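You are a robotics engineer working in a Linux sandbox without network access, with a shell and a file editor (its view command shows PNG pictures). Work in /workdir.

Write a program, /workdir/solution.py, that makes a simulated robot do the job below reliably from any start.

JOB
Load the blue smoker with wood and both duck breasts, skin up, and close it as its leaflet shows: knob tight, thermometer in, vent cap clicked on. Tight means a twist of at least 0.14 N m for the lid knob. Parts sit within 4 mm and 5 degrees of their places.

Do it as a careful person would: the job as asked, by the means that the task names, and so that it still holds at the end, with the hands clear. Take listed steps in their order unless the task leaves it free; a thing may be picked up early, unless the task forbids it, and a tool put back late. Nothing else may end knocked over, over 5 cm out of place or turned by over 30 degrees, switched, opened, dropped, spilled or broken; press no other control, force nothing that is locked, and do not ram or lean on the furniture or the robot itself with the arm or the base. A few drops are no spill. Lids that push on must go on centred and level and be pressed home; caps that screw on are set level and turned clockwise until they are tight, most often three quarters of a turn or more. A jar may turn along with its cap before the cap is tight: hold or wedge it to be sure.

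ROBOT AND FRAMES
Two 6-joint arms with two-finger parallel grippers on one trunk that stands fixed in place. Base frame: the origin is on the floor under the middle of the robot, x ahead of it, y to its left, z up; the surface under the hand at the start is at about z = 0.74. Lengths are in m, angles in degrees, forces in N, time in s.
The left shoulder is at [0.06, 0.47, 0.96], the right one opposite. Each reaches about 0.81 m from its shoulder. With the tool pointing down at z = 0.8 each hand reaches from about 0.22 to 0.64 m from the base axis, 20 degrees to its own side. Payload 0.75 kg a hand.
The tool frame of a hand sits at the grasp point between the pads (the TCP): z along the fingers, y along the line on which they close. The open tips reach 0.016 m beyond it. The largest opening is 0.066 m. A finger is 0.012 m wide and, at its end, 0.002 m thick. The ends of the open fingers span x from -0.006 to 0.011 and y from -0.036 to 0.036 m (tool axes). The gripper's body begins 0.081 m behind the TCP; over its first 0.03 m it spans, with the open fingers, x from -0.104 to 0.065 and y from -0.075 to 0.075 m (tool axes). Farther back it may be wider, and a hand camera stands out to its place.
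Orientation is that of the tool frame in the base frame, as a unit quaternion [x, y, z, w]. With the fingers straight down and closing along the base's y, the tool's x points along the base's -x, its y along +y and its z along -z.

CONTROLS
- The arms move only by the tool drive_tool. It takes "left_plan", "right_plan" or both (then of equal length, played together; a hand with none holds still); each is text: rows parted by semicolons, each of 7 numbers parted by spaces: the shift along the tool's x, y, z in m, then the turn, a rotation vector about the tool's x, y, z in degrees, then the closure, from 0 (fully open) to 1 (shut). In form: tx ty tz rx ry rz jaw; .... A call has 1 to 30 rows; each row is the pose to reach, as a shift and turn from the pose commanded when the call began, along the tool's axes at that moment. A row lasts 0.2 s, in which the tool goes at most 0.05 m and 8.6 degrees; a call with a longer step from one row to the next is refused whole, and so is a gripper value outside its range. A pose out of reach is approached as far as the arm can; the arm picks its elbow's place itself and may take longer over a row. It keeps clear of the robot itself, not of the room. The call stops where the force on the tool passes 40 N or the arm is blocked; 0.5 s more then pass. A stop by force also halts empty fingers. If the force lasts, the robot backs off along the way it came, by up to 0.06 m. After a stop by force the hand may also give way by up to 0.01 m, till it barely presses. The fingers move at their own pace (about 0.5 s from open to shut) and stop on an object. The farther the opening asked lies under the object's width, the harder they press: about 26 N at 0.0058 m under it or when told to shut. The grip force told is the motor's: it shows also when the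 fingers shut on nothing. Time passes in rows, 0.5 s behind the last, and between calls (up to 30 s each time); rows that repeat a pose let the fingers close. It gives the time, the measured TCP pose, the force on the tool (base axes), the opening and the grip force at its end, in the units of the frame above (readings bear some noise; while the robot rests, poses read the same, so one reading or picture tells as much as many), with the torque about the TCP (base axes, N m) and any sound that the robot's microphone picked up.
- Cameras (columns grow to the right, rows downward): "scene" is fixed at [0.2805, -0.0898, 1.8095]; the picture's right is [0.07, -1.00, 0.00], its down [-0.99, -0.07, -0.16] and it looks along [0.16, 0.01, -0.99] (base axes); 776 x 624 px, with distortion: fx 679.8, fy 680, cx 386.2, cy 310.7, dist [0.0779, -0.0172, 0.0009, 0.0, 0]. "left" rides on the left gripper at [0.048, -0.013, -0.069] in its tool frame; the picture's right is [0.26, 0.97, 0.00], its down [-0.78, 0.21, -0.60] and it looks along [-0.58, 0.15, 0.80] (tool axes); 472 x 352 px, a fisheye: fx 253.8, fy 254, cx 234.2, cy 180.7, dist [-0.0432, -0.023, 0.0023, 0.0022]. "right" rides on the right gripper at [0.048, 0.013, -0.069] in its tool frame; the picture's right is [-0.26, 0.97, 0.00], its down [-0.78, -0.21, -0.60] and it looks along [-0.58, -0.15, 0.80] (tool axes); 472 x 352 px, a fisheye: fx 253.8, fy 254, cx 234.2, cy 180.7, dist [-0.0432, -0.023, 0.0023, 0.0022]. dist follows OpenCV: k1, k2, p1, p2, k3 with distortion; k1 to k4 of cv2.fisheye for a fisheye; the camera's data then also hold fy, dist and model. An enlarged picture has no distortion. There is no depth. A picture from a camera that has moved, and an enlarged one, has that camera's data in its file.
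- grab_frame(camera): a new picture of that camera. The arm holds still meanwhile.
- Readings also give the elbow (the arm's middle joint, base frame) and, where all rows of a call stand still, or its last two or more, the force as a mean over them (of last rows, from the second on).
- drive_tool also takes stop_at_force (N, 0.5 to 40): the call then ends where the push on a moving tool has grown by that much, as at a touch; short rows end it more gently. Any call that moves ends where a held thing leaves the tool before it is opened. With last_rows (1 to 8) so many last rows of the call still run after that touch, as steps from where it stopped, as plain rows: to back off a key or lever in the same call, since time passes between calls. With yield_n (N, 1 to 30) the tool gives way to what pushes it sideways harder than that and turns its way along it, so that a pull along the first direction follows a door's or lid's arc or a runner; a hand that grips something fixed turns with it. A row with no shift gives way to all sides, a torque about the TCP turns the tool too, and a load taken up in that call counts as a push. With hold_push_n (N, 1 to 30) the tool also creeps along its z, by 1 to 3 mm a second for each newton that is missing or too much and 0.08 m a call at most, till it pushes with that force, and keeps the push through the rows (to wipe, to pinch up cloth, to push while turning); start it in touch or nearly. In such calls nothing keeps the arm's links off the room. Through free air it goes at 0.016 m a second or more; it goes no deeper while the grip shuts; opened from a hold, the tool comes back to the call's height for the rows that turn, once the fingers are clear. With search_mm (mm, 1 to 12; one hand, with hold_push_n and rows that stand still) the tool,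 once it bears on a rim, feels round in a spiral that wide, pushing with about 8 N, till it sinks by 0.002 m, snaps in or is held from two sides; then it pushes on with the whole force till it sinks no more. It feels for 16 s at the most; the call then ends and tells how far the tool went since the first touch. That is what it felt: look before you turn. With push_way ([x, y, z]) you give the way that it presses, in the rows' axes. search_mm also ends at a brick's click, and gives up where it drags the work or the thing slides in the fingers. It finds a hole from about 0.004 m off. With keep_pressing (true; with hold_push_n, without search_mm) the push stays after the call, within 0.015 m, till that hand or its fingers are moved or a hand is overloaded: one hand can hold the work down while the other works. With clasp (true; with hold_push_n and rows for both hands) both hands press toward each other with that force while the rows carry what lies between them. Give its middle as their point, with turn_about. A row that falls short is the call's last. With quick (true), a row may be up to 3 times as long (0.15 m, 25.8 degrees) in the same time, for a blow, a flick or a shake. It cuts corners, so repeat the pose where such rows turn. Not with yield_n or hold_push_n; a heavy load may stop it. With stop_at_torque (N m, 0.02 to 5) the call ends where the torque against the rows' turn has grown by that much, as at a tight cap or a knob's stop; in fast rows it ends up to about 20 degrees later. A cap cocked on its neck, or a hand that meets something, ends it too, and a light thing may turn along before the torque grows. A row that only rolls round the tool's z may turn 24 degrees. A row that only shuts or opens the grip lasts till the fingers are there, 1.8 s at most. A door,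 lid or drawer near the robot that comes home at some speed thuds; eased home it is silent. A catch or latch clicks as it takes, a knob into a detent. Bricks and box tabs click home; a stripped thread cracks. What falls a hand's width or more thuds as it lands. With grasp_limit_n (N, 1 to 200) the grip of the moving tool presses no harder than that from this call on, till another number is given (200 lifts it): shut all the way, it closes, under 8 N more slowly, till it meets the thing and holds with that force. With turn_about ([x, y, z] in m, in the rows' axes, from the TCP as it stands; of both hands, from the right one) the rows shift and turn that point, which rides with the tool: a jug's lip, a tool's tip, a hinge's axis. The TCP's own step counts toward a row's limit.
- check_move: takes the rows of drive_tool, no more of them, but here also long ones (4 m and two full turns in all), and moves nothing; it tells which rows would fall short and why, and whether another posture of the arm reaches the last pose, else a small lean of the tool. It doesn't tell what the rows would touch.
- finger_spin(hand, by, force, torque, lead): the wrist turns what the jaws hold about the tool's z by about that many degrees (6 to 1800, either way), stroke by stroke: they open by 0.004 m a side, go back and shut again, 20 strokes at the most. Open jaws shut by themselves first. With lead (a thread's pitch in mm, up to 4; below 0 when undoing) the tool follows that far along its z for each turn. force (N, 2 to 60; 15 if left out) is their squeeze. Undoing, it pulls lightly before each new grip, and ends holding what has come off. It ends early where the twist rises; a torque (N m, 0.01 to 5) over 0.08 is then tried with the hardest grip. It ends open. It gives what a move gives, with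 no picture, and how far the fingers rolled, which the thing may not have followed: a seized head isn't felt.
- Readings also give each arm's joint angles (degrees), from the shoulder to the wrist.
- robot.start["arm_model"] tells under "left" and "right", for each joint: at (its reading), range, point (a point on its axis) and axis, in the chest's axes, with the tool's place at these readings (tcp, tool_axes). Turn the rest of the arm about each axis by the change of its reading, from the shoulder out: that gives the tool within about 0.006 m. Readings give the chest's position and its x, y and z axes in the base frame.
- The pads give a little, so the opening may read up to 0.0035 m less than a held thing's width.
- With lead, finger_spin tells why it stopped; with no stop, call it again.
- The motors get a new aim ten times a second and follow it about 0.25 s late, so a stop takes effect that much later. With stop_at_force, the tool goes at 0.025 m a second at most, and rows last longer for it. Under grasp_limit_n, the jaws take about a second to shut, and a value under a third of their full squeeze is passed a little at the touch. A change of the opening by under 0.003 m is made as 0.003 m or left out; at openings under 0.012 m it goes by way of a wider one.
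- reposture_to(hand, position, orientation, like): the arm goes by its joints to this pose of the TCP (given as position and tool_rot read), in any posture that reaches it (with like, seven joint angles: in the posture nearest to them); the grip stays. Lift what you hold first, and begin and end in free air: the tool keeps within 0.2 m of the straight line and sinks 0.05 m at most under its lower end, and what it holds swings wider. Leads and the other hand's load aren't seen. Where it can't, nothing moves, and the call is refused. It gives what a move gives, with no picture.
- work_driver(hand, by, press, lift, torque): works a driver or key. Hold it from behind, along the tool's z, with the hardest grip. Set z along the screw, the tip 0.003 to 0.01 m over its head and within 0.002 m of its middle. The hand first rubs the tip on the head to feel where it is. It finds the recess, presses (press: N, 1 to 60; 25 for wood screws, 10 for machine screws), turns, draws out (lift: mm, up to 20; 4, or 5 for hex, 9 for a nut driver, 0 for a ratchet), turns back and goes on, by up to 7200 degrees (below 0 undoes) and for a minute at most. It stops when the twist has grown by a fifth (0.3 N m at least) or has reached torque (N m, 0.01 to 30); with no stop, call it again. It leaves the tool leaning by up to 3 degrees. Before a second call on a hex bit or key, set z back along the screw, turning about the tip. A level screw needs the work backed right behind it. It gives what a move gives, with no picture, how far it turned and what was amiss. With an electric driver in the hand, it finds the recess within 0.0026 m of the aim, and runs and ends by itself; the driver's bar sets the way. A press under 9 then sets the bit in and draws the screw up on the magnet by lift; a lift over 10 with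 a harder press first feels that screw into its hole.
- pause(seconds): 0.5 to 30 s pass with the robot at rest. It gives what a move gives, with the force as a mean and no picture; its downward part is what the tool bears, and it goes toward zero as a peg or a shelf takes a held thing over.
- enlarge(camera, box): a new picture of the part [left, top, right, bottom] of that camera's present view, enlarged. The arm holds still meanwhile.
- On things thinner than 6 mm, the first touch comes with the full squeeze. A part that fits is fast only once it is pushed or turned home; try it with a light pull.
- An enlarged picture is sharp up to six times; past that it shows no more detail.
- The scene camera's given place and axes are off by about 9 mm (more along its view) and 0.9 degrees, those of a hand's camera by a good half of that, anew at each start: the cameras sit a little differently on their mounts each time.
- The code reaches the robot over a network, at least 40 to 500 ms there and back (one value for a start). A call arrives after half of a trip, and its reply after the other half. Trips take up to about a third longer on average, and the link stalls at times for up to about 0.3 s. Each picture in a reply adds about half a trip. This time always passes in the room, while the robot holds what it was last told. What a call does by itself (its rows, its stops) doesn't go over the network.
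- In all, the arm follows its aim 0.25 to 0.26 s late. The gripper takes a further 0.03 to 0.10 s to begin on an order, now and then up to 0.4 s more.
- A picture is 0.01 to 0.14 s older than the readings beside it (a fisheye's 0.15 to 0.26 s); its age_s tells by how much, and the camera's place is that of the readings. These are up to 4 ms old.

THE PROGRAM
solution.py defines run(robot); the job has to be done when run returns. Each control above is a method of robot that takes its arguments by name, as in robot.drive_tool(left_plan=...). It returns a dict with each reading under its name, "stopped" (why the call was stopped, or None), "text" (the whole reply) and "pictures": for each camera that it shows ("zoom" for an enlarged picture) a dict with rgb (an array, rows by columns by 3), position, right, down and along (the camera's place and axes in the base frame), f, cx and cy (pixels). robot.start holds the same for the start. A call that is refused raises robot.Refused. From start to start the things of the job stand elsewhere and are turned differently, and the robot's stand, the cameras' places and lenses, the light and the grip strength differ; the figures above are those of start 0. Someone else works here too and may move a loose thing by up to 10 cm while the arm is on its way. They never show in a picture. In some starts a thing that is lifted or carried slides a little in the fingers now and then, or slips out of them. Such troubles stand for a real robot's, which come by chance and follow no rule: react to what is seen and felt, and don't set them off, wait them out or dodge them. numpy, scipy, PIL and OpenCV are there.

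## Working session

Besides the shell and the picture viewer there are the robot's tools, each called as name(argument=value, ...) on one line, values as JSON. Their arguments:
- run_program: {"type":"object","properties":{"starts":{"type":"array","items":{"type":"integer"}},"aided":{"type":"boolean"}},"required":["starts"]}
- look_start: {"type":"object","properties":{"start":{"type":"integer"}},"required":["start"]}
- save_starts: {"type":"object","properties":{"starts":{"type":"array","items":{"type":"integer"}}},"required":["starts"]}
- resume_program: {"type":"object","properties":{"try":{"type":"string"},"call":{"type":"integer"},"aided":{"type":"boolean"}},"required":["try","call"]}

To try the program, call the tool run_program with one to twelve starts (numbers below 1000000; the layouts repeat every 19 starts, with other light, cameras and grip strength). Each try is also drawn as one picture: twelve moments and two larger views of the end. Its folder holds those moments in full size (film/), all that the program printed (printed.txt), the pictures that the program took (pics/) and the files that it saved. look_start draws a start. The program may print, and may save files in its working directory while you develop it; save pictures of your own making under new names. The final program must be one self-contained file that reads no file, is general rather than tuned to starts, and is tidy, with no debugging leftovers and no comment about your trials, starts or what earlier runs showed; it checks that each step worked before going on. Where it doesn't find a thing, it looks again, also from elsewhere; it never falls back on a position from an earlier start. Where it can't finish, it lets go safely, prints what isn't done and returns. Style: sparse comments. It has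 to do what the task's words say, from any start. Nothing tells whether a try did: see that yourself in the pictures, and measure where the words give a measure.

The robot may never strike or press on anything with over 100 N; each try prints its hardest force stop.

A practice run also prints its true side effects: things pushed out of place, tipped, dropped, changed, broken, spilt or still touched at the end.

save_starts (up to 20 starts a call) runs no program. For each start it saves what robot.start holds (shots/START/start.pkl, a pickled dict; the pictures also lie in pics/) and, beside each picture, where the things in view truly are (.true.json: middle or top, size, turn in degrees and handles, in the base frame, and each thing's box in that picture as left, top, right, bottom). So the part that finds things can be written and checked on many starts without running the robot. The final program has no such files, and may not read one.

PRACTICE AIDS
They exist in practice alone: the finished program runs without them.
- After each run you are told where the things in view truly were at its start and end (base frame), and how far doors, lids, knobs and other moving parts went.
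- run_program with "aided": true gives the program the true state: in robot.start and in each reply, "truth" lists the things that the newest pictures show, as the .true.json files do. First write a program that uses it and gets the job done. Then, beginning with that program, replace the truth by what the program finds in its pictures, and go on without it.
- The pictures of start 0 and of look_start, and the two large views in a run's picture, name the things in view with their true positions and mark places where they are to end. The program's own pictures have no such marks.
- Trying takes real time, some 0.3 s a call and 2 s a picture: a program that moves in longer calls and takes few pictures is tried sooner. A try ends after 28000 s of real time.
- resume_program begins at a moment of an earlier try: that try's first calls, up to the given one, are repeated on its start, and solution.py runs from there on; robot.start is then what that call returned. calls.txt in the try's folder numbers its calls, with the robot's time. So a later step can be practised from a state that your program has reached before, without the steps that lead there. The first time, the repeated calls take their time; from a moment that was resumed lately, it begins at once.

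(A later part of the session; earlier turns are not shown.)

```bash
cd /workdir; cat src/g_survey.py
```

```text
# ---------------------------------------------------------------- finding the things

# Mean and spread of a colour, as tones less those of the table, and what any other colour counts.
COLOURS = {
    "wood": ((0, 0, 0), (0.4, 0.12, 0.045), 0.05),
    "blue": ((-0.17, 0.65, 0.05), (0.4, 0.25, 0.12), 0.02),
    "steel": ((0.2, 0.25, 0.01), (0.3, 0.1, 0.06), 0.05),
    "black": ((-0.25, 0.25, 0), (0.25, 0.12, 0.06), 0.05),
    "rubber": ((-0.95, 0.28, 0), (0.3, 0.15, 0.08), 0.05),
    "red": ((0, -0.35, -0.35), (0.3, 0.22, 0.15), 0.05),
    "skin": ((0.22, 0.08, 0.045), (0.25, 0.11, 0.075), 0.15),
    "cherry": ((0.17, 0, 0.01), (0.11, 0.1, 0.05), 0.35),
    "pale": ((0.18, 0.05, 0.04), (0.4, 0.3, 0.055), 0.05),
    "flesh": ((-0.1, -0.15, -0.28), (0.3, 0.18, 0.12), 0.05),
}


def patch(x, y, z, a, b):
    return np.array([[x + i * a, y + k * b, z] for i in (-1, 0, 1) for k in (-1, 0, 1)])


AROUND = "wood", np.array([34 * rz(a)[:, 0] for a in range(0, 360, 30)])
PATCHES = {
    "pan": [("blue", patch(0, 0, 60, 52, 87))],
    "lid": [("blue", patch(0, 0, 40, 55, 45)), ("rubber", patch(0, GROMMET, 46, 2, 2))],
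    "guard": [("steel", patch(0, 0, 27, 42, 78))], "grid": [("wood", patch(0, 0, 2, 45, 78))],
    "block": [("pale", patch(0, 0, 13, 6, 5)), ("cherry", patch(0, 0, 17, 8, 7)), AROUND],
    "duck": [("skin", patch(0, 0, 24, 30, 8))],
    "knob": [("black", patch(0, 0, 22, 7, 7)), AROUND], "cap": [("red", patch(0, 0, 10, 4, 4))],
    "thermometer": [("steel", patch(0, 0, 48, 7, 7))], "stand": [("wood", patch(6, 0, 40, 1, 16))],
    "board": [("steel", np.vstack([patch(0, 0, 8, 6, 24), patch(0, 0, 8, 134, 27)]))],
}
FLESH_UP = [("flesh", patch(0, 0, 2, 30, 8))]
ROUND = "knob", "cap", "thermometer"
SYMMETRY = {"lid": 360, "stand": 360} | dict.fromkeys(ROUND, 1)
TIPPED = {"block": [ry(90), rx(90)], "cap": [ry(90), ry(180)], "knob": [ry(66), ry(97), ry(180)],
          "thermometer": [ry(68), ry(90), ry(180)], "duck": [ry(180)]}
PROPPED = [ry(a) for a in (0, -17, 17, -33, 33)] + [rx(-17), rx(17)]
UNDERSIDES = {"guard": 22.5, "grid": 0, "lid": 37}
ON_STAND = {"thermometer": flat(-18, 0, 0, 6), "cap": flat(22, 0, 0, 40)}
SURE, LIKELY = 0.33, 0.2  # merits of a place found for a thing
ORIGIN, CELLS, PITCH = np.array([50, -720]), (400, 680), 2


class TopView:
    """A picture redrawn from above on a level plane."""

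    def __init__(self, shot, z):
        self.eye, self.z = shot.T[:3, 3], z
        x, y = np.indices(CELLS) * PITCH + ORIGIN[:, None, None]
        pixels = shot.project(np.dstack([x, y, np.full(CELLS, z)]))
        self.free = sample(shot.free, pixels, cv2.INTER_NEAREST) > 0
        self.tones = sample(shot.tones, pixels)
        table = self.free & (abs(x - 375) < 145) & (abs(y + 100) < 330) & (self.tones[..., 1] < -0.12)
        self.tones -= np.median(self.tones[table], 0) if table.any() else 0

    def likeness(self, colour):
        mean, spread, least = COLOURS[colour]
        tones = self.tones - mean
        if colour == "cherry":
            tones[..., 0] -= cv2.resize(median_filter(self.tones[::4, ::4, 0], 9), CELLS[::-1])
        return (least + (1 - least) * np.exp(-0.5 * ((tones / spread) ** 2).sum(2)) * self.free).astype("f4")

    def edge_maps(self):
        """The strength of edges for eight directions of their normal."""
        gx, gy = np.gradient(self.tones, axis=(0, 1))
        sizes = [norm(gx * np.cos(a) + gy * np.sin(a), axis=2) for a in np.arange(8) * np.pi / 8]
        sizes = [np.maximum(0, sizes[k] - 0.7 * sizes[(k + 4) % 8]) for k in range(8)]
        return [np.where(self.free, cv2.GaussianBlur(cv2.dilate(size / (size + 0.03), np.ones((2, 2))), (0, 0), 0.8),
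                         0.2).astype("f4") for size in sizes]

    def cells(self, points):
        points = self.eye + (points - self.eye) * (self.z - self.eye[2]) / (points[:, 2:] - self.eye[2])
        return (points[:, :2] - ORIGIN) / PITCH


def search(shot, sort, z, patches, rest=np.eye(3), area=None):
    """The scores and poses at which a picture looks most like a thing resting at height z, within an area."""
    kind, found = KINDS[sort], []
    patches = FLESH_UP if sort == "duck" and rest[2, 2] < 0 else patches
    view = TopView(shot, z + 0.6 * kind.size[2])
    edges, colours = view.edge_maps(), [view.likeness(colour) for colour, _ in patches]
    half = int(np.clip((view.eye[2] - z) / 16, 20, 60))
    period = 360 if abs(rest[2, 2]) < 0.9 and sort in ROUND else SYMMETRY.get(sort, 180)
    yaws = np.arange(0, period, np.clip(800 // kind.size[:2].max(), 4, 10))
    tile = np.dstack(np.indices((2 * half, 2 * half))) * PITCH

    def mean_at(maps, cells, weights):
        total = np.zeros((2 * half, 2 * half), "f4")
        for image, (i, k), weight in zip(maps, np.rint(cells).astype(int) - half, weights):
            if min(i, k) >= 0:
                part = image[i:i + 2 * half, k:k + 2 * half]
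                total[:part.shape[0], :part.shape[1]] += weight * part
        return total / (np.sum(weights) + 1e-9)

    for x, y in itertools.product(np.arange(190, 700, 2 * half * PITCH), np.arange(-560, 500, 2 * half * PITCH)):
        places = tile + [x, y]
        for yaw in yaws:
            T = kind.lying(rz(yaw) @ rest, *places[half, half], z)
            score = (places[..., 0] < 720) * (area(places, yaw) if area else 1.0)
            for image, (_, points) in zip(colours, patches):
                score = score * mean_at([image] * len(points), view.cells(apply(T, points)), [1] * len(points))
            if score.max() < 0.15:
                continue
            rows = visible_edges(kind, T, view.eye, [])
            points = apply(T, rows[:, :3])
            cells = view.cells(points)
            tangent = view.cells(points + rows[:, 3:6] @ T[:3, :3].T) - cells
            bins = (np.rint(np.arctan2(tangent[:, 1], tangent[:, 0]) * 8 / np.pi).astype(int) + 4) % 8
            score = np.sqrt(score) * mean_at([edges[k] for k in bins], cells, rows[:, 12])
            for _ in range(4):
                i, k = np.unravel_index(score.argmax(), score.shape)
                found.append((score[i, k], places[i, k], yaw))
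                score[max(0, i - 8):i + 9, max(0, k - 8):k + 9] = 0
    best = []
    for score, place, yaw in sorted(found, key=lambda item: -item[0])[:600]:
        if score > 0.15 and all(norm(place - other) > 0.6 * kind.size[:2].min() for _, other, _ in best):
            best.append((score, place, yaw))
    return [(score, kind.lying(rz(yaw) @ rest, *place, z)) for score, place, yaw in best[:4]]


def footing(kind, inset, z=0):
    steps = [np.arange(inset - size / 2, size / 2 - inset + 1.5, 3) for size in kind.size[:2]]
    return [(x, y, z) for x, y in itertools.product(*steps)]


def leaning(kind, T, layout, inset):
    """The pose in which a flat thing let down at T comes to rest on the bodies under it, but for its very rim."""
    points = apply(T, footing(kind, inset))
    cloud = np.c_[points[:, :2] - T[:2, 3], heights(points, layout)]
    planes = Solid(np.r_[cloud, np.zeros((1, 3))]).planes
    plane = max(planes[planes[:, 2] > 0.01], key=lambda plane: plane[3] / plane[2])
    tilt = unit(np.cross(EZ, plane[:3])) * np.degrees(np.arccos(plane[2]))
    return pose([*T[:2, 3], -plane[3] / plane[2]], turn(tilt) @ T[:3, :3])


class Survey(World):
    """Keeps track of what stands where on the table."""

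    def __init__(self, robot):
        super().__init__(robot)
        self.left_end, self.room, self.tones = -np.inf, None, None
        self.beyond, self.explored = np.full(CELLS, 20.0), False  # the room where the scene camera does not see
        for name, T in ON_STAND.items():
            self.things[name].attach(self.things["stand"], T, [1, 1, 0.3, 0.5, 0.5, 2])

    def rise(self, arm, z=905):
        for _ in range(4):
            with suppress(Stopped):
                if arm.place()[2, 3] < z - 8:
                    arm.go(arm.over(arm.place(), z), 20)

    def park_arms(self):
        for arm in self.arms:
            if not arm.parked:
                self.rise(arm)
                arm.jump(pose([20, arm.side * 200, 1030], rz(-arm.side * 90) @ DOWN))
                arm.parked = True

    def suppose(self, thing, T, camera, blocks, firm):
        """Puts a thing where a camera seems to show it, as unsure as that camera's pose."""
        relative = inv(camera()) @ T

        def seen():
            eye, there = camera()[:3, 3], camera() @ relative
            position = eye + (there[:3, 3] - eye) * (T[2, 3] - eye[2]) / (there[2, 3] - eye[2])
            return pose(position, rz(yaw_of(there @ inv(T))) @ T[:3, :3])

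        shift, spin = 3 + thing.kind.size.max() / 40, 2 + 250 / thing.kind.size.max()
        rise, tilt = (4, 7) if not firm else (0.7, 2) if is_tipped(T) else (0.3, 0.1)
        thing.parent, thing.found = None, True
        self.belief.derive(thing.name, seen, blocks, [shift, shift, rise, tilt, tilt, spin])

    def trail(self, thing, z, reach):
        """Where a lost thing can be: where it was, or within reach where the table has changed since it was seen."""
        tones, then = thing.sighting
        still = norm(cv2.GaussianBlur(self.tones - tones, (0, 0), 1.5), axis=2) < 0.06
        still = cv2.erode(still.astype("u1"), np.ones((int(thing.kind.size[:2].min() * 0.64) | 1,) * 2))

        def area(places, _):
            pixels = self.overview.project(np.dstack([places, np.full(places.shape[:2], z + thing.kind.size[2] / 2)]))
            way = norm(places - thing.last[:2, 3], axis=2)
            changed = sample(still, pixels, cv2.INTER_NEAREST) == 0
            return (way < 15) | (norm(places - then[:2, 3], axis=2) < 15) | ((way < reach) & changed)

        return area

    def searches(self, thing):
        """Where and how to search for a thing, in order: the height, colours, ways of resting and area."""
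        sort, last, board = thing.sort, thing.last, self.things["board"]
        riders = [other for other in self.things.values() if other.parent is thing and other.found]
        plain, upright = PATCHES[sort][:sort not in ("pan", "grid")], [np.eye(3)]
        full = PATCHES[sort] + [(colour, apply(self.belief[other.name], points))
                                for other in riders for colour, points in PATCHES[other.sort]]

        def on_board(places, yaw):
            local = (places - board.place()[:2, 3]) @ board.place()[:2, :2]
            return (abs(local) < [100, 12]).all(2) & (abs(wrap(yaw - yaw_of(board.place()), 180)) < 12)

        if sort == "duck" and board.known() and last is None:
            yield TABLE + board.kind.size[2], full, upright, on_board
        if last is not None:
            z = thing.kind.lowest(last)
            yield z, plain, upright + TIPPED.get(sort, []), self.trail(thing, z, 140)
        z = TABLE + (thing.slot[3] if thing.slot else 0)
        area = None if last is None else self.trail(thing, z, np.inf)
        yield z, plain if riders and sort != "stand" else full, upright, area
        if last is not None and sort in TIPPED:
            yield z, plain, TIPPED[sort], area

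    def candidates(self, thing, shot, z, patches, rests, area):
        """The likely poses of a thing with their scores, the likeliest first."""
        free, usual = shot.free.copy(), -90 if thing.last is None else yaw_of(thing.last)
        for other in self.known():
            if other.sort == thing.sort or not (area or (other.sort, thing.sort) == ("board", "duck")):
                for solid in other.kind.solids:
                    shot.hide(other.place(), solid, 0)
        for wall in PAN_WALLS * (thing.sort == "grid" and self.things["pan"].found):  # its rim looks like the frame
            shot.hide(self.things["pan"].place(), wall, 7)
        places = [place for rest in rests for place in search(shot, thing.sort, z, patches, rest, area)]
        places.sort(key=lambda place: -place[0])
        shot.free = free
        trace("FIND", thing.name, area and area.__name__, [(round(float(s), 2), T[:2, 3], round(tilt_of(T))) for s, T in places[:6]])  # DEV
        sided = thing.sort in SYMMETRY and not thing.slot and (thing.sort != "stand" or thing.last is None)
        return [(score, T if sided or is_tipped(T) else flat(*T[:2, 3], wrap(yaw_of(T) - usual, 180) + usual, T[2, 3]))
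                for score, T in places[:9]]

    def restings(self, thing, T, eye):
        """The poses that a thing appearing at T may have, each with its bearer, if seated, and whether it lies flat."""
        kind, layout = thing.kind, self.layout(thing)
        sight = apply(T, kind.middle) - eye

        def at(z):
            return pose(T[:3, 3] + sight * (z - kind.lowest(T)) / sight[2], T[:3, :3])

        if thing.slot:
            return [(T, None, True)]
        seats = [(self.things[name], flat(0, y, 0, z)) for sort, name, y, z in SLOTS if sort == thing.sort]
        seats += [(self.things["stand"], seat) for sort, seat in ON_STAND.items() if sort == thing.sort]
        seats = [(bearer, bearer.place() @ seat) for bearer, seat in seats if bearer.known() and not is_tipped(T)]
        seated = [(at(U[2, 3]), bearer, True) for bearer, U in seats if norm((at(U[2, 3]) - U)[:2, 3]) < 10]
        z = kind.lowest(T)
        for _ in range(2):
            z = heights(apply(at(z), [kind.middle]), layout)[0]
        firm, alone = (np.ptp(heights(apply(at(z), kind.middle + scale * (kind.wire - kind.middle)), layout)) < 2
                       for scale in (0.8, 1.15))
        if thing.last is None:
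            return [(at(z) if firm else T, None, True)]
        poses = [at(z)] * (thing.sort != "thermometer" or is_tipped(T))  # it cannot stand on its stem
        if thing.sort in ("knob", "cap") and 45 < tilt_of(T) < 150:  # the search hardly tells which way it points
            poses = [kind.lying(rz(a) @ T[:3, :3], *apply(at(z), kind.middle)[:2], z) for a in range(0, 360, 45)]
        if not firm and not is_tipped(T) and thing.sort not in ROUND:
            leans = [leaning(kind, at(z / 2 + TABLE / 2 + 5), layout[1:], inset) for inset in (1.5, 8)]
            poses += [U for U in [at(TABLE)] + leans if not is_tipped(U)]
        props = [at(TABLE + height) @ pose(kind.middle - R @ kind.middle, R) for height in (12, 30, 48, 66)
                 for R in PROPPED if thing.sort in WIDE and not alone]
        return (seated + [(U, None, firm) for U in poses]
                + [(U, None, False) for U in props if kind.lowest(U) > TABLE - 10])

    def clashes(self, thing, bearer):
        """Whether a thing would stand inside another one that it cannot have knocked away."""
        core = apply(thing.place(), thing.kind.middle + 0.6 * (thing.kind.wire - thing.kind.middle))
        least = 120 * (thing.sort in WIDE and thing.last is not None)
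        return any(other.kind.gap_to(apply(inv(other.place()), core), 1) < -5 for other in self.known()
                   if not (other.slot or other.rides(thing) or other is bearer or other.kind.size.max() < least))

    def buoy(self, thing, eye):
        """Draws a propped part toward the eye, which hardly tells its distance, until it sinks into nothing."""
        T = thing.place()
        points, sight = apply(T, footing(thing.kind, 4, UNDERSIDES[thing.sort])), eye - T[:3, 3]
        depth = (heights(points, self.layout(thing)) - points[:, 2]).max()
        trace("  buoy", round(depth, 1))  # DEV
        if 0 < depth < 14:
            self.belief.value[thing.name] = pose(sight * depth / sight[2]) @ T

    def match(self, thing, T, firm, shot, camera, blocks):
        """Fits a thing from a supposed pose; a wide one that may lean is fitted anew from where that led."""
        before = self.belief.save()
        for _ in range(1 if firm or thing.sort not in WIDE else 2):
            self.belief.restore(before)
            self.suppose(thing, T, camera, blocks, firm)
            share, T = self.locate(shot, camera, blocks, thing, 0.4, doubts=(0,)), thing.place()
            if not share:
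                break
        return share

    def find_in(self, thing, shot, camera, blocks, bar):
        """Searches a picture for a thing and checks the likely places, on enlarged pictures if it is the scene's.

        Returns the merit of the best place, which is taken if that passes the bar.
        """
        before, parent, best = self.belief.save(), thing.parent, None
        most, sure, plenty = 0, False, 0.26 if thing.sort in WIDE and thing.last is not None else 0.12
        for how in list(self.searches(thing)):
            shot.T = camera()
            for score, T in [] if sure else self.candidates(thing, shot, *how):
                if sure and norm((T - best[1])[:2, 3]) > 45:
                    continue
                close = shot if shot.fisheye else self.zoom(apply(T, thing.kind.wire), 30)
                for U, bearer, firm in self.restings(thing, T, camera()[:3, 3]) if close else []:
                    share = self.match(thing, U, firm, close, camera, blocks)
                    share *= min(1, 2 * self.in_view(close, thing)) * (not self.clashes(thing, bearer))
                    stayed = thing.last is not None and norm(between(thing.last, thing.place())[:3]) < 6
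                    unmarked = tilt_of(U) > 150 and thing.sort in ROUND
                    share += 0.1 * unmarked + 0.08 * stayed + 0.06 * bool(bearer) - 0.04 * (not firm)
                    trace("   as", round(tilt_of(U)), U[:3, 3], bearer and bearer.name, firm, round(share, 2), "->", thing.place()[:3, 3], round(tilt_of(thing.place())))  # DEV
                    share -= thing.kind.least
                    if share > -0.1 and share + score / 2 > most:
                        most, best = share + score / 2, (self.belief.save(), U, bearer)
                        sure = share > plenty and most > SURE
                    self.belief.restore(before)
                    thing.parent, thing.found = parent, False
                keep(close)  # DEV
        if most > bar:
            saved, U, bearer = best
            self.belief.restore(saved)
            thing.parent, thing.found, thing.sought, thing.misses = None, True, False, 0
            thing.sighting = self.tones, thing.place()
            if bearer:
                thing.rest(bearer, (inv(bearer.place()) @ U)[2, 3], 1.5, 1.5)
            elif thing.is_propped():
                self.buoy(thing, camera()[:3, 3])
            audit(self, thing, None)  # DEV
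        trace("MERIT", thing.name, round(most, 2), bar)  # DEV
        return most

    def look_for(self, thing, view=None, bar=SURE):
        """Searches for a thing from a view, which is an arm and its pose, or else with the scene camera."""
        if view is None:
            return self.find_in(thing, self.overview, self.scene_camera, ["scene"], bar)
        arm, T = view
        arm.jump(T)
        arm.open()
        self.look(arm)
        merit = self.find_in(thing, self.shot, arm.camera, arm.blocks + [arm.mount], bar)
        self.park_arms()
        return merit

    def scan(self, thing):
        """Searches from many views, the nearest first; if none leaves no doubt, it takes the best."""
        last = (400, 0) if thing.last is None else thing.last[:2, 3]
        views = [(self.arms[y <= 0], pose([x, y, 980], ry(8) @ DOWN))
                 for x in (200, 320, 470) for y in (-400, -200, 0, 200, 380)]
        views = sorted([(arm, T) for arm, T in views if arm.joints_for(T) is not None],
                       key=lambda view: norm(view[1][:2, 3] + [60, 0] - last)) + [None]
        merits = []
        while not thing.found and len(merits) < len(views):
            merits.append(self.look_for(thing, views[len(merits)]))
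        if not thing.found and max(merits) > LIKELY:
            self.look_for(thing, views[np.argmax(merits)], LIKELY)
        return thing.found

    def survey(self):
        """Checks the things on the table against a new scene picture and finds those that have gone."""
        self.park_arms()
        shot = self.overview = self.grab("scene")
        shot.T = self.scene_camera()
        self.hide_arms(shot)
        self.tones = np.where(shot.free[..., None], shot.tones, np.nan)
        trace("SURVEY #%d" % mark(shot)); self.focus = None  # DEV
        for thing in self.things.values():
            if not thing.found and thing.last is not None and self.look_for(thing) <= SURE:
                if thing.sort in WIDE and not thing.sought:  # it may hide others
                    self.scan(thing)
        enough = 0.95 if any(map(Thing.is_propped, self.known())) else 0.5
        standing = [thing for thing in self.things.values() if not thing.parent and thing.sort != "duck"]
        riding = [thing for thing in self.things.values()
                  if not (thing in standing or thing.slot or thing.sort == "pan")]
        for things in (standing, riding):
            for thing in things:
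                if thing.found and thing.misses < 3 and self.in_view(shot, thing) > enough:
                    if (self.fit_thing(shot, self.scene_camera, ["scene"], thing, 2) > 0.55
                            or self.look_from_above(thing)[thing]):
                        thing.sighting = self.tones, thing.place()
                    else:
                        thing.lose()
                elif thing.found and thing.misses:
                    thing.lose()
            for thing in [thing for thing in things if not thing.found and self.look_for(thing) <= SURE]:
                if not thing.sought and not self.scan(thing):
                    thing.sought = thing.last is not None and thing.sort not in ("pan", "lid")  # it may be covered
                    if not thing.sought:
                        raise Trouble(f"the {thing.sort} is nowhere to be seen")
        shot.T = self.scene_camera()
        keep(shot)  # DEV
        self.room = self.map_table(shot)

    def explore(self):
        """Maps with a hand's camera the far right of the table, which the scene camera may not show."""
        arm = self.arms[1]
        self.explored = True
        for y in (-520, -400):
            arm.jump(pose([250, y, 1000], ry(8) @ DOWN))
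            arm.open()
            self.look(arm)
            self.beyond = self.map_table(self.shot)

    def map_table(self, shot):
        """How far each point of the table is from things that are no part of the job."""
        view = TopView(shot, TABLE)
        for thing in self.known():
            shot.hide(thing.place(), Solid(thing.kind.wire), 12)
            self.left_end = max(self.left_end, apply(thing.place(), thing.kind.wire)[:, 1].max())
        x, y = np.indices(CELLS) * PITCH + ORIGIN[:, None, None]
        unknown = (cv2.erode(TopView(shot, TABLE).free.astype("u1"), np.ones((5, 5))) > 0) & (x > 240) & (x < 640)
        sharp = norm(np.dstack(np.gradient(view.tones, axis=(0, 1))), axis=2) > 0.04
        odd = (view.likeness("wood") < 0.15) & ((view.tones[..., 0] > 0.05) | (view.tones[..., 2] < -0.1))
        odd = (odd | sharp) & unknown & (y < self.left_end - 35)
        _, clusters = cv2.connectedComponents(cv2.dilate(odd.astype("u1"), np.ones((13, 13))))
        bare = np.ones(CELLS, "u1")
        for k in np.nonzero(np.bincount(clusters[odd]) > 150)[0]:
            cv2.fillConvexPoly(bare, cv2.convexHull(np.argwhere(odd & (clusters == k))[:, ::-1].astype("i4")), 0)
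        return np.where(view.free, cv2.distanceTransform(bare, cv2.DIST_L2, 3) * PITCH, self.beyond)

    def room_at(self, points):
        i, k = np.clip((points[:, :2] - ORIGIN) // PITCH, 0, np.subtract(CELLS, 1)).astype(int).T
        return self.room[i, k].min()

    def is_bare(self, points):
        return self.room_at(points) > 40 and points[:, 1].max() < self.left_end - 35
```

```bash
cd /workdir; cat src/h_plan.py
```

```text
# ---------------------------------------------------------------- grasps and places

class Hold:
    """The tool's pose on a thing, with the fingertips at a point."""

    def __init__(self, point, R, width, room, cost):
        self.point, self.T, self.cost = point, pose(point - R @ TIP, R), cost
        self.width, self.opening, self.release = width, min(OPEN, width + 2 * room), min(OPEN, width + 7)
        self.least = max(1.2, min(width - 4, 0.8 * width))
        self.note = round(yaw_of(R @ DOWN)), round(tilt_of(R @ DOWN)), room  # DEV


def holds(point, widths, lean, tilts=(0,), rooms=(8, 4.5), cost=0):
    """Holds for each direction of the closing line in widths that lean by up to lean and reach down to a point."""
    return [Hold(point + 4.8 * abs(ry(a)[0, 2]) * EZ, rz(yaw) @ rx(tilt) @ ry(-a) @ DOWN, width, room,
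                 cost + (a / 20) ** 2 + (tilt / 4) ** 2 + (room < 7))
            for yaw, width in widths.items() for a in range(-(lean // 10) * 5, lean + 1, 5)
            for tilt in tilts for room in rooms]


def coaxial(z):
    """Holds from which the last joint alone turns a knob or dial."""
    turns = [rz(yaw) @ DOWN for yaw in range(0, 360, 15)]
    return [Hold(R @ TIP + (16 + z) * EZ, R, 36, room, room < 7) for R in turns for room in (8, 4.5)]


def slanted(z, widths, step=10):
    """Holds through a point of a thing's axis from all sides, for when it has tipped over."""
    turns = [(rz(yaw) @ ry(a) @ DOWN, width) for yaw, width in widths.items() for a in range(-175, 180, step)]
    return [Hold(z * EZ + 3 * R[:, 2], R, width, 7, 0) for R, width in turns]


@lru_cache(None)
def behind(sort, heading):
    """Holds with both fingers just behind a thing, to push it toward a heading in its own frame."""
    (z, width, _), kind, back = PUSHES[sort], KINDS[sort], -rz(heading)[:, 0]
    rear, choices = (kind.wire[kind.wire[:, 2] > z - 4] @ back).max() + 2.5, []
    for a, b, yaw in itertools.product(range(-15, 41 if sort == "grid" else 31, 5), range(-20, 21, 5), (90, 270)):
        R = rz(heading + 90) @ rx(a) @ ry(b) @ rz(yaw) @ DOWN
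        hand = apply(pose(z * EZ - R @ TIP, R), hand_body(width).wire)
        overhang = -(hand[hand[:, 2] < kind.high[2] + 3] @ back).min()
        if overhang < 40:
            choices.append(Hold((rear + overhang) * back + z * EZ, R, width, 0, (tilt_of(R @ DOWN) / 20) ** 2))
    return choices


def all_round(width, step=15):
    return dict.fromkeys(range(0, 360, step), width)


SIDEWAYS = 0, -3, 3, -6, 6
BLOCK_WIDTHS, DUCK_WIDTHS = {-3: 26.5, 87: 30.3, 177: 26.5, 267: 30.3}, {0: 50, 180: 50}
HOLDS = {
    "block": holds((0, 0, 3.5), BLOCK_WIDTHS, 30) + holds((0, 0, 7.5), BLOCK_WIDTHS, 30, cost=3),
    "duck": holds((0, 0, 4), DUCK_WIDTHS, 40, SIDEWAYS) + holds((0, 0, 10.2), DUCK_WIDTHS, 40, cost=14),
    "guard": holds((0, 0, 28.5), {90: 12, 270: 12}, 45, SIDEWAYS, (10,)),
    "grid": holds((0, 0, 10), {0: 3, 180: 3}, 45, SIDEWAYS, (10,)),
    "lid": holds((0, 0, 42), all_round(6), 35, rooms=(10,)),
    "knob": coaxial(13) + holds((0, 0, 13), all_round(36, 30), 25, cost=4),
    "cap": holds((0, 0, 5), all_round(24), 0) + holds((0, 0, 5), all_round(24, 30), 25, cost=4),
    "thermometer": holds((0, 0, 41), all_round(36), 0) + holds((0, 0, 41), all_round(36, 30), 25, cost=4),
    "stand": holds((0, 0, 18), {0: 44, 180: 44}, 40),
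}
SLANTED = {"block": slanted(8.5, BLOCK_WIDTHS), "cap": slanted(8.5, all_round(24, 45)),
           "knob": slanted(19, all_round(36, 45)), "thermometer": slanted(44.5, all_round(36, 45)),
           "duck": slanted(12, DUCK_WIDTHS, 5)}
KNOB_RIM, DIAL_RIM = coaxial(13), coaxial(41)
CAP_TOP = holds((0, 0, 17), all_round(0), 0, rooms=(17,))
LONG_WALLS = [hold for x in (-66.5, 66.5) for hold in holds((x, 0, 49.5), {90: 3, 270: 3}, 45, SIDEWAYS, (8,))]
SHORT_WALLS = {z: [hold for y in (-101.5, 101.5) for hold in holds((0, y, z), {0: 3, 180: 3}, 30, SIDEWAYS, (7,))]
               for z in (42, 52)}
BAR_ENDS = [hold for y in (-43, 43) for hold in holds((0, y, 28.5), {90: 12, 270: 12}, 45, SIDEWAYS, (10,))]
# The height and opening of the fingers and the headings for pushing a thing.
PUSHES = {"stand": (22, 40, (90, 270)), "grid": (18, 24, (90, 270)), "duck": (11, 16, (0, 180)),
          "block": (7, 12, range(0, 360, 90)), "knob": (16, 14, range(0, 360, 45))}


def strain(arm, T):
    """What a tool pose costs for being near the end of the arm's reach."""
    q = ik(arm.side, T) if T[2, 2] < -0.33 else None
    if q is None or q[1] > 69 or q[2] < 41 or q[4] < 14 or q[4] > 115 or abs(q[5]) > 162:
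        return np.inf
    return (np.maximum(0, [(q[1] - 64) / 3, (65 - q[2]) / 12, (30 - q[4]) / 10, (abs(q[5]) - 140) / 15]) ** 2).sum()


def crowding(T, width, kind, place, layout):
    """What a tool pose costs for being near the thing it takes and those around."""
    hand = hand_body(round(width))
    if hand.lowest(T) < TABLE + 2 or HOUSING.lowest(T) < TABLE + 8:
        return np.inf
    gap = clearance(hand, T, layout, 8)
    if gap < 2 or hand.gap(T, kind, place, 2) < 1:
        return np.inf
    return (8 - gap) ** 2 / 10 + (14 - hand.gap(T, PLATFORM, np.eye(4), 14)) ** 2 / 25  # the arm shuns its own base


def plan_move(arms, sort, start, goals, before, after, limit=40.0):
    """The cheapest (cost, arm, hold, goal) that takes a thing from start to one of the goals, or None."""
    kind, options, best, picks = KINDS[sort], [], None, {}
    tipped = start is not None and is_tipped(start)

    def effort(arm, T):
        return strain(arm, T) + tipped * ((tilt_of(T @ pose(R=DOWN)) / 30) ** 2 + (20 * T[2, 1]) ** 2)

    for arm, hold in itertools.product(arms, SLANTED.get(sort, []) if tipped else HOLDS[sort]):
        cost = hold.cost + (effort(arm, start @ hold.T) if start is not None else 0)
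        if cost < limit:
            options += [(cost + effort(arm, goal @ hold.T), arm, hold, goal) for goal in goals
                        if abs((goal @ hold.T)[2, 1]) < 0.2]
    for cost, arm, hold, goal in sorted(options, key=lambda option: option[0]):
        if cost >= limit:
            break
        if start is not None:
            if hold not in picks:
                picks[hold] = crowding(start @ hold.T, hold.opening, kind, start, before)
            cost += picks[hold]
        if cost < limit:
            cost += crowding(goal @ hold.T, hold.release, kind, goal, after)
        if cost < limit - 0.2 and (start is None or arm.path(*(raised(T @ hold.T, 70) for T in (start, goal)), 60)):
            best, limit = (cost, arm, hold, goal), cost - 0.3
    return best


def plan_touch(arms, thing, choices, layout):
    """The best (arm, hold) for working on a thing where it is."""
    def cost(option):
        arm, hold = option
        T = thing.place() @ hold.T
        return hold.cost + strain(arm, T) + (8 - clearance(hand_body(round(hold.opening)), T, layout, 8)) ** 2 / 10

    best = min(itertools.product(arms, choices), key=cost)
    if cost(best) == np.inf:
        raise Trouble(f"no hand reaches the {thing.sort}")
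    return best


def plan_drag(arms, thing, choices, goal, layout):
    """The (arm, hold, pose) that slides a thing farthest toward a goal with the least strain, or None."""
    start, options, best, limit = thing.place(), [], None, np.inf
    way = between(start, goal)
    for arm, hold in itertools.product(arms, choices):
        worst = 0
        for share in np.linspace(0, 1, 13):
            worst = max(worst, strain(arm, nudge(start, share * way) @ hold.T))
            if worst == np.inf:
                break
            pushing = (start[:3, :3] @ hold.point)[:2] @ way[:2] < 0
            if share * norm(way[:2]) > 15 or share == 1:
                cost = hold.cost / 2 + worst + 3 * worst ** 2 + 2 * pushing + 25 * (1 - share)
                options.append((cost, arm, hold, nudge(start, share * way)))
    for cost, arm, hold, end in sorted(options, key=lambda option: option[0]):
        for T in (start, end):
            if cost < limit:
                cost += crowding(T @ hold.T, hold.opening, thing.kind, T, layout)
        if cost < limit:
            best, limit = (arm, hold, end), cost
    return best
```

```bash
cd /workdir; cat src/k_job.py
```

```text
# ---------------------------------------------------------------- making room

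TURNS = {"block": (0, 180), "guard": (0, 180), "grid": (0, 180), "knob": range(0, 360, 45), "cap": range(0, 360, 45)}
RIGHTING, FLIPPING = 74, 115  # as far as a hand can tip over next to the table, or with a breast on end


def seats(slot, base, near=None):
    """The poses that fill a slot of a bearer at base, or only the one nearest to a pose."""
    sort, _, y, z = slot
    poses = [base @ flat(0, y, yaw, z) for yaw in TURNS.get(sort, (0,))]
    return poses if near is None else [min(poses, key=lambda T: norm(between(near, T)))]


def all_ways(kind, R, spot):
    return [kind.lying(rz(yaw) @ R, *spot[:3, 3]) for yaw in range(0, 360, 30)]


def righted(thing, T, spot):
    """The poses on a spot in which a thing tipped as at T is turned as far toward upright as a hand can."""
    if thing.sort == "duck":
        turns = [angle * T[:3, 1] for angle in (-FLIPPING, FLIPPING)]
    elif tilt_of(T) > 150:
        turns = [RIGHTING * T[:3, :3] @ rz(a)[:, 0] for a in range(0, 360, 45)]
    else:
        turns = [min(RIGHTING, tilt_of(T)) * unit(np.cross(T[:3, 2], EZ))]
    return [U for vector in turns for U in all_ways(thing.kind, turn(vector) @ T[:3, :3], spot)]


class Bench(Hands):
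    """The pan is too heavy to lift and too far off to load, so it is slid nearer through a cleared lane."""

    bench = home = None

    def choose_bench(self):
        pan = self.things["pan"].place()
        board, grid = (apply(thing.place(), thing.kind.wire)[:, 1] for thing in map(self.things.get, ("board", "grid")))
        start = pan[1, 3]
        y = min(np.clip(grid.max() + 86, 0, 25), board.min() - 84)
        if y - 45 < start < y + 7 and start > -130:
            y = start
        self.bench = flat(298, y, -90)

    def lane(self):
        (x, start), y = self.things["pan"].place()[:2, 3], self.bench[1, 3]
        return Body([box((x - 112, x + 112), (min(y - 80, start), max(y + 76, start + 1)), (TABLE, TABLE + 62)),
                     box((182, max(x, 415)), (y - 80, y + 76), (TABLE, TABLE + 62))]), np.eye(4)

    def delivery(self, thing, spot, layout):
        """What it will cost to bring a thing, or what it bears, from a spot into the smoker, or else to lift it."""
        plans, smoker = [], [(PLATFORM, np.eye(4)), (KINDS["pan"], self.bench)]
        for part in self.things.values():
            slots = [slot for slot in SLOTS if slot[0] == part.sort]
            if slots and part.rides(thing):
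                base = raised(self.bench, 55 * (slots[0][1] == "lid"))
                plans.append(plan_move(self.arms, part.sort, spot @ inv(thing.place()) @ part.place(),
                                       seats(slots[0], base)[:3], layout + smoker, smoker))
        plans = plans or [plan_move(self.arms, thing.sort, spot, [spot], layout, layout)]
        return sum(plan[0] if plan else np.inf for plan in plans)

    def spots(self, thing, layout, rather_not=()):
        """Free spots on the table near the robot with what they cost, the best first."""
        here, found = thing.place(), []
        yaws = {"guard": (0, -90, 90, 180), "stand": (-90,), "grid": (-90, 90)}.get(thing.sort, (yaw_of(here),))
        for x, y, yaw in itertools.product(range(215, 500 if is_tipped(here) else 440, 15), range(-500, 460, 15), yaws):
            spot = flat(x, y, yaw)
            outline = apply(spot, thing.kind.wire)
            cost = norm((spot - here)[:2, 3]) / 100 + abs(wrap(yaw - yaw_of(here))) / 90
            if outline[:, 0].min() > 200 and self.is_bare(outline):
                gap = min(body.gap_to(apply(inv(T), outline), 40) for body, T in layout)
                if gap > (8 if thing.sort == "guard" else 13):
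                    cost += sum(3 * (body.gap_to(apply(inv(T), outline), 40) < 22) for body, T in rather_not)
                    found.append((cost + ((40 - gap) / 14) ** 2, spot))
        return sorted(found, key=lambda item: item[0])

    def hurdle(self, thing, spot, layout):
        """How high a thing has to be lifted on the straight way to a spot."""
        here = thing.place()
        foot = thing.kind.middle + patch(0, 0, 0, *thing.kind.size[:2] / 2 + 8)
        ends = [apply(T, foot) for T in (here, spot)]
        way = np.linspace(*ends, int(norm(spot[:2, 3] - here[:2, 3]) / 12) + 2)[1:].reshape(-1, 3)
        return max(0, heights(way[way[:, 0] > 185], layout).max() - thing.kind.lowest(here))

    def plan_aside(self, thing, keep_free, movable=(), reserve=False):
        """The best plan to set a thing aside so that it can be fetched later, or None."""
        layout, best, limit = self.layout(thing, *movable), None, 40
        here = thing.place()
        if not (reserve or is_tipped(here) or plan_move(self.arms, thing.sort, here, [here], layout, layout, 80)):
            return None
        loose = [(other.kind, other.place()) for other in movable
                 if clearance(other.kind, other.place(), keep_free) > 12]
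        spots = self.spots(thing, layout + keep_free, loose)
        if is_tipped(here):
            return self.plan_righting(thing, [spot for _, spot in spots[::5]], layout)
        for cost, spot in spots:
            if cost < limit:
                cost += self.hurdle(thing, spot, layout) / 4
            if cost < limit and clearance(thing.kind, spot, layout + keep_free) > 8:
                plan = plan_move(self.arms, thing.sort, None if reserve else here, [spot], layout, layout, limit - cost)
                total = cost + plan[0] + self.delivery(thing, spot, layout) if plan else np.inf
                if total < limit:
                    best, limit = plan, total - 1.5
        return best

    def plan_righting(self, thing, spots, layout):
        """A plan that turns a tipped thing toward upright, or else lays it so that this can be done next."""
        def plan(start, goals):
            return plan_move(self.arms, thing.sort, start, goals, layout, layout, 25)

        T = thing.place()
        direct = thing.sort == "thermometer" and tilt_of(T) < 150  # it can only stand in the lid
        grommet = all_ways(thing.kind, np.eye(3), self.bench @ flat(0, GROMMET, 0, 69))
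        plans = [plan(T, righted(thing, T, spot)) for spot in spots[:30] if not direct]
        if any(plans):
            return min(filter(None, plans), key=lambda option: option[0])
        for spot in spots:
            poses = all_ways(thing.kind, T[:3, :3], spot)
            if plan(T, poses):
                best = plan(T, [U for U in poses if plan(U, grommet if direct else righted(thing, U, spot))])
                if best:
                    return best
        return None

    def clear_lane(self):
        """Takes the next thing out of the pan's way; tells whether there was one."""
        pan, guard, grid = (self.things[name] for name in ("pan", "guard", "grid"))
        small = [thing for thing in self.known() if not thing.parent and not thing.slot
                 and thing.kind.size.max() < (120 if thing.place()[2, 3] < TABLE + 4 else 100)]
        keep_free = [self.lane()]
        in_lane = [thing for thing in small + [grid, guard] if not thing.parent
                   and clearance(thing.kind, thing.place(), keep_free) < (-3 if thing is grid else 10)]
        if guard in in_lane:
            plan = self.plan_aside(guard, keep_free, small, True)
            if plan:
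                keep_free.append((guard.kind, plan[3]))
        for thing in small + in_lane:
            if thing in in_lane or clearance(thing.kind, thing.place(), keep_free) < 10:
                plan = self.plan_aside(thing, keep_free[:1] if thing is guard else keep_free)
                if thing is guard and thing.place()[0, 3] > 500 and (not plan or plan[0] > 9):
                    self.drag(thing, BAR_ENDS, nudge(thing.place(), np.r_[-130, np.zeros(5)]))
                elif plan:
                    self.set_aside(thing, plan)
                elif not self.explored:
                    self.explore()
                else:
                    self.loosen([thing])
                return True
        for thing in small:
            if not is_tipped(thing.place()) and self.delivery(thing, thing.place(), self.layout(thing, pan)) == np.inf:
                plan = self.plan_aside(thing, keep_free)
                if plan:
                    self.set_aside(thing, plan)
                    return True
        return False

    def fetch_pan(self):
        """Does the next step of bringing the pan to where the hands can load it; tells whether there was one."""
        pan = self.things["pan"]
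        (x, y), far = pan.place()[:2, 3], pan.place()[0, 3] > 450
        if far or self.bench is None:
            self.choose_bench()
        goal = self.bench
        if x < goal[0, 3] + 20 and abs(y - goal[1, 3]) < 25 and abs(wrap(yaw_of(pan.place()) + 90)) < 15:
            return False
        if not self.clear_lane():
            if abs(y - goal[1, 3]) > (7 if far else 20):
                board, slant = self.things["board"], 0.15 * abs(y - goal[1, 3])
                nearest = min(x, apply(board.place(), board.kind.wire)[:, 0].max() + 118) if far else goal[0, 3]
                self.drag(pan, LONG_WALLS, flat(np.clip(nearest, x - slant, x + slant), goal[1, 3], -90))
            else:
                self.drag(pan, SHORT_WALLS[52 if self.things["grid"].slot else 42], goal)
        return True

    def stand_is_home(self, shift, spin):
        if self.home is None:
            return True
        miss = between(self.things["stand"].place(), self.home)
        return norm(miss[:2]) < shift and abs(miss[5]) < spin

    def return_stand(self):
        """Carries the stand round the smoker toward where it stood, or shoves it the last bit that no grip allows.

        Tells whether it could be brought any nearer.
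        """
        stand, pan = self.things["stand"], self.things["pan"]
        here, layout, home = stand.place(), self.layout(stand), self.home
        yaw = yaw_of(home) + np.clip(wrap(yaw_of(pan.place()) - yaw_of(home), 180), -16, 16)
        shifts = itertools.product(range(-60, 120, 4), range(-160, 161, 20))
        for shift in sorted(shifts, key=lambda shift: np.hypot(shift[0], 3 * shift[1])):
            spot = flat(*home[:2, 3] + shift, yaw)
            way = between(here, spot)
            if clearance(stand.kind, spot, layout) < 1 or norm(way) < 8:
                continue
            if -80 < way[0] < -6 and abs(way[1]) < 11 and abs(way[5]) < 12:
                plan = plan_drag(self.arms, stand, behind("stand", 90 if here[0, 1] < 0 else 270), spot, layout)
                if plan:
                    self.shove(stand, *plan, beyond=15)
                    return True
            if stand.kind.gap(spot, pan.kind, pan.place(), 50) > 47:
                plan = plan_move(self.arms, "stand", here, [spot], layout, layout, 8)
                if plan:
                    side = pan.place()[1, 3] + np.clip(here[1, 3] - pan.place()[1, 3], -140, 140)
                    self.set_aside(stand, plan, [(T[0, 3], side) for T in (here, spot)])
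                    return True
        stuck = norm((home - here)[:2, 3]) > 100 and self.delivery(stand, here, layout) == np.inf
        if stuck:
            self.loosen([stand])
        return stuck

    def loosen(self, things):
        """Pushes one of some things straight along the table to where a hand can fetch it."""
        options = []
        for thing in things:
            here, layout = thing.place(), self.layout(thing)
            if thing.sort not in PUSHES or tilt_of(here) > 5 or here[2, 3] > TABLE + 2:
                continue
            for distance, heading in itertools.product((25, 50, 80), PUSHES[thing.sort][2]):
                track = [here @ pose(s * rz(heading)[:, 0]) for s in np.linspace(8, distance, 8)]
                if (all(clearance(thing.kind, T, layout) > 3 for T in track)
                        and self.room_at(apply(track[-1], thing.kind.wire)) > 5):
                    options.append((self.delivery(thing, track[-1], layout) + distance / 10, thing, heading, track[-1]))
        for cost, thing, heading, goal in sorted(options, key=lambda option: option[0]):
            plan = cost < np.inf and plan_drag(self.arms, thing, behind(thing.sort, heading), goal, self.layout(thing))
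            if plan:
                return self.shove(thing, *plan)
        raise Trouble(f"no hand can move the {things[0].sort}")

    def move_aside(self, things):
        """Brings one of some things to where a hand can fetch it."""
        for thing in things:
            plan = self.plan_aside(thing, [])
            if plan:
                return self.set_aside(thing, plan)
        return self.loosen(things)

    def lay_flat(self):
        """Takes a wide part off what it has fallen on; tells whether there was one that a hand could move."""
        for thing in filter(Thing.is_propped, self.known()):
            layout = self.layout(thing)
            spots = [T for parent, T in filter(None, [thing.origin])
                     if not parent and T[2, 3] < TABLE + 4 and clearance(thing.kind, T, layout) > 3]
            plan = plan_move(self.arms, thing.sort, thing.place(), spots, layout, layout) or self.plan_aside(thing, [])
            if plan:
                self.set_aside(thing, plan)
                return True
        return False

    def free_hand(self, arm):
        """Puts down what a hand still holds: where it was, on a free spot or else right below."""
        thing = arm.held
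        if thing:
            with suppress(Trouble):
                self.grip(arm, thing)
                self.put(arm, *thing.origin)
        if arm.held:
            with suppress(Trouble):
                self.grip(arm, thing)
                layout = self.layout(thing)
                for _, spot in self.spots(thing, layout):
                    T = spot @ arm.hold.T
                    if strain(arm, T) + crowding(T, arm.hold.release, thing.kind, spot, layout) < 6:
                        self.put(arm, None, spot)
                        break
        if arm.held:
            with suppress(Trouble):
                while arm.width > arm.hold.least and arm.creep(raised(arm.place(), -8), learn=False)[2] > -5:
                    pass
            self.mislay(thing)
            arm.held = None
        if arm.jaw == 1:
            arm.open(max(arm.width + 7, arm.hold.release))


# ---------------------------------------------------------------- the job

class Job(Bench):
    latest, tight, presses, twists, returns = None, False, 0, 0, 0

    def open_slots(self):
        return [slot for slot in SLOTS if all(thing.slot != slot for thing in self.things.values())]

    def strays(self):
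        """The things that lie in or on the smoker but not in their places."""
        pan = self.things["pan"]
        return [thing for thing in self.known() if not thing.slot and thing is not pan
                and (abs(apply(inv(pan.place()) @ thing.place(), thing.kind.middle)) < pan.kind.high + 200 * EZ).all()]

    def load(self, slot):
        """Brings the part that is easiest to fetch into a slot, or first to where a hand can fetch it."""
        bearer = self.things[slot[1]]
        strays, plans = self.strays(), []
        parts = [thing for thing in strays or self.known() if thing.sort == slot[0] and not thing.slot]
        if strays:
            parts = sorted(parts, key=lambda thing: norm((thing.place() - seats(slot, bearer.place())[0])[:2, 3]))[:1]
        for thing in parts:
            goals = seats(slot, bearer.place(), thing.place() if thing.parent is bearer else None)
            if is_tipped(thing.place()):
                goals = [goals[0] @ pose(R=rz(a)) for a in range(0, 360, 30) if thing.sort == "thermometer"]
            layout, ribs = self.layout(thing), (RIBS, self.things["pan"].place())
            plan = plan_move(self.arms, thing.sort, thing.place(), goals, layout + [ribs], layout)
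            if plan:
                plans.append((plan, thing))
        if not parts and not strays:
            for thing in self.things.values():
                if thing.sought:
                    thing.sought, thing.sighting = False, (np.nan, thing.last)
            raise Trouble(f"the {slot[0]} is nowhere to be seen")
        if not plans:
            stand = self.things["stand"]
            return self.move_aside([stand if thing.rides(stand) else thing for thing in parts + strays])
        (_, arm, hold, goal), thing = min(plans, key=lambda item: item[0][0])
        goal, sighting = inv(bearer.place()) @ goal, inv(self.scene_camera()) @ bearer.place()
        self.grasp(arm, thing, hold)
        self.put(arm, bearer, goal)
        thing.tries, self.latest = thing.tries + 1, thing.sort
        if thing.sort == "lid":
            self.close(thing, bearer, slot[3], sighting)
        thing.slot = slot

    def close(self, lid, pan, z, sighting):
        """Checks the lid against where the pan was seen before; it then stands for the whole smoker."""
        self.park_arms()
        lid.rest(None, TABLE + z, 3, 1.5)
        shot = self.zoom(apply(lid.place(), lid.kind.wire), 25)
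        self.locate(shot, self.scene_camera, ["scene"], lid)
        T = self.scene_camera() @ sighting
        trace("CLOSE", (lid.place() - T)[:3, 3]); keep(shot); audit(self, lid, pan)  # DEV
        if 3.5 < norm((lid.place() - T)[:2, 3]) < 12 and lid.tries < 4:  # further off, the whole smoker was moved
            pan.attach(None, flat(*T[:2, 3], yaw_of(T)), [0.3, 0.3, 0.3, 0.1, 0.1, 0.2])
            lid.rest(pan, z, 0.5, 0.3)
            raise Trouble("the lid sits askew")
        lid.kind = CLOSED
        pan.attach(lid, flat(0, 0, 0, -z), [0.7, 0.7, 0.2, 0.1, 0.1, 0.4])

    def inspect(self):
        """Measures the parts last put in; one that is off its place has to be put in again."""
        root = self.things[self.things["pan"].blocks[-1]]
        parts = [thing for thing in self.known() if thing.sort == self.latest and thing.slot and thing is not root]
        shot = self.zoom(apply(root.place(), root.kind.wire), 25)
        self.belief.blur(root.name, [1.5, 1.5, 0, 0, 0, 0.7])
        self.locate(shot, self.scene_camera, ["scene"], root, 0.3)
        for thing in [thing for thing in parts if self.in_view(shot, thing) > 0.3]:
            self.belief.blur(thing.name, [2, 2, 0, 0, 0, 1.5])
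            seen = self.locate(shot, self.scene_camera, ["scene"], thing, min(0.4, thing.wanted()))
            T = self.belief[thing.name]
            shift = np.hypot(T[0, 3], T[1, 3] - thing.slot[2])
            spin = abs(wrap(yaw_of(T), 180)) * (thing.sort not in ROUND)
            trace("INSPECT", thing.name, round(seen, 2), T[:3, 3], round(shift, 1), round(spin, 1)); audit(self, thing, thing.parent)  # DEV
            if not seen or shift > min(3.6, 2.3 + 0.3 * thing.tries) or spin > min(4.5, 2.9 + 0.4 * thing.tries):
                print(f"The {thing.sort} is {shift:.1f} mm and {spin:.1f} degrees off its place.")
                thing.slot = None
                if not seen:
                    thing.lose()
        keep(shot)  # DEV

    def tighten(self):
        """Runs the knob down in long strokes, then turns it on in small steps until the twist is enough."""
        knob = self.things["knob"]
        knob.attach(knob.parent, flat(0, 0, 0, 42), [0.3, 0.3, 1.5, 0.2, 0.2, 1])
        arm, hold = plan_touch(self.arms, knob, KNOB_RIM, self.layout(knob))
        self.enclose(arm, knob, hold)
        arm.relax()
        for _ in range(9):
            arm.roll(-150 - arm.q[5], 20)
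            self.grip(arm, knob)
            if not arm.roll(280, 10, stop_at_torque=0.1):
                trace("STROKE stop", arm.q[5], arm.twist())  # DEV
                self.grip(arm, knob)
                for _ in range(15):
                    arm.roll(1.5, 2)
                    trace("  twist", round(arm.q[5], 1), round(arm.twist(), 2))  # DEV
                    if arm.twist() > 0.3:
                        self.tight = True
                        break
            arm.open(hold.opening)
            if self.tight:
                knob.rest(knob.parent, 40, 0.3, 1)
                self.arms[0].clicked = self.arms[1].clicked = False  # the next click will be the cap's
                return self.rise(arm, 930)
        raise Trouble("the knob does not get tight")

    def snapped(self):
        return any(arm.clicked for arm in self.arms)

    def snap(self):
        """Presses the cap home with the shut fingers."""
        cap = self.things["cap"]
        arm, hold = plan_touch(self.arms, cap, CAP_TOP, self.layout(cap))
        aim = self.approach(arm, cap, hold)
        arm.shut(200)
        arm.go(aim(5), 8)
        arm.settle(aim(5))
        arm.creep(aim(), learn=False)
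        for force, deeper in ((10, 0), (16, 0), (23, 0), (30, 0), (30, 5), (30, 12)):
            arm.press(force)
            if deeper and not self.snapped():
                with suppress(Stopped):
                    arm.open(7)
                    arm.creep(raised(arm.place(), -deeper), learn=False)
            if self.snapped():
                cap.rest(cap.parent, 40, 0.3, 1)
                break
        self.rise(arm, 930)

    def square_dial(self):
        """Turns the thermometer in its grommet until its dial reads the right way round."""
        dial = self.things["thermometer"]
        arm, hold = plan_touch(self.arms, dial, DIAL_RIM, self.layout(dial))
        self.enclose(arm, dial, hold)
        angle = yaw_of(self.belief[dial.name])
        arm.roll(np.clip(arm.q[5], -150 - min(angle, 0), 150 - max(angle, 0)) - arm.q[5], 20)
        self.grip(arm, dial)
        arm.roll(angle, 5, stop_at_torque=0.2)
        arm.open(hold.opening)
        self.belief.value[dial.name] = self.belief[dial.name] @ pose(R=rz(-angle))
        self.rise(arm, 930)

    def step(self):
        """Looks at the table and does what is next; tells whether there was anything to do."""
        for arm in self.arms:
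            if not arm.calibrated:
                self.calibrate(arm)
        self.survey()
        if self.home is None and self.things["stand"].origin:
            self.home = self.things["stand"].origin[1]
        if self.lay_flat():
            return True
        if self.latest and not any(map(Thing.is_propped, self.strays())):
            self.inspect()
        slots = self.open_slots()
        save_state(self, slots[:1])  # DEV
        if not self.things["lid"].slot and self.fetch_pan():
            return True
        if self.things["knob"].slot and not self.tight:
            self.tighten()
        elif self.things["cap"].slot and self.presses < (1 if self.snapped() else 4):
            self.snap()
            self.presses += 1
        elif slots:
            self.load(slots[0])
        elif self.twists < 3 and abs(yaw_of(self.belief["thermometer"])) > 3.3:
            self.twists += 1
            self.square_dial()
        elif self.returns < 7 and not self.stand_is_home(46, 28):
            self.returns += 1
            return self.return_stand()
        else:
            return False
        return True

    def left_to_do(self):
        return ([f"put in the {slot[0]}" for slot in self.open_slots()]
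                + ["tighten the knob"] * (not self.tight) + ["click the cap on"] * (not self.snapped())
                + ["put the stand back"] * (not self.stand_is_home(50, 30)))


def do_job(job):
    failures = 0
    for _ in range(80):
        try:
            if not job.step():
                break
            failures = 0
        except Exception as trouble:
            print(f"Setback: {trouble}.")
            trace("!!!", trouble, "" if isinstance(trouble, Trouble) else "BUG " + __import__("traceback").format_exc())  # DEV
            failures += 1
            busy = [arm for arm in job.arms if arm.hold and not arm.parked]
            for arm in job.arms:
                with suppress(Exception):
                    job.free_hand(arm)
            for arm in busy:
                arm.hold.cost += 1.5
                if failures == 3:  # the fault may lie in what was learnt about this arm
                    with suppress(Exception):
                        job.park_arms()
                        arm.forget()
            if failures > 6:
                break
    with suppress(Exception):
        job.park_arms()
    print("Not done: " + ", ".join(job.left_to_do()) + "." if job.left_to_do() else "The smoker is loaded and closed.")
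```

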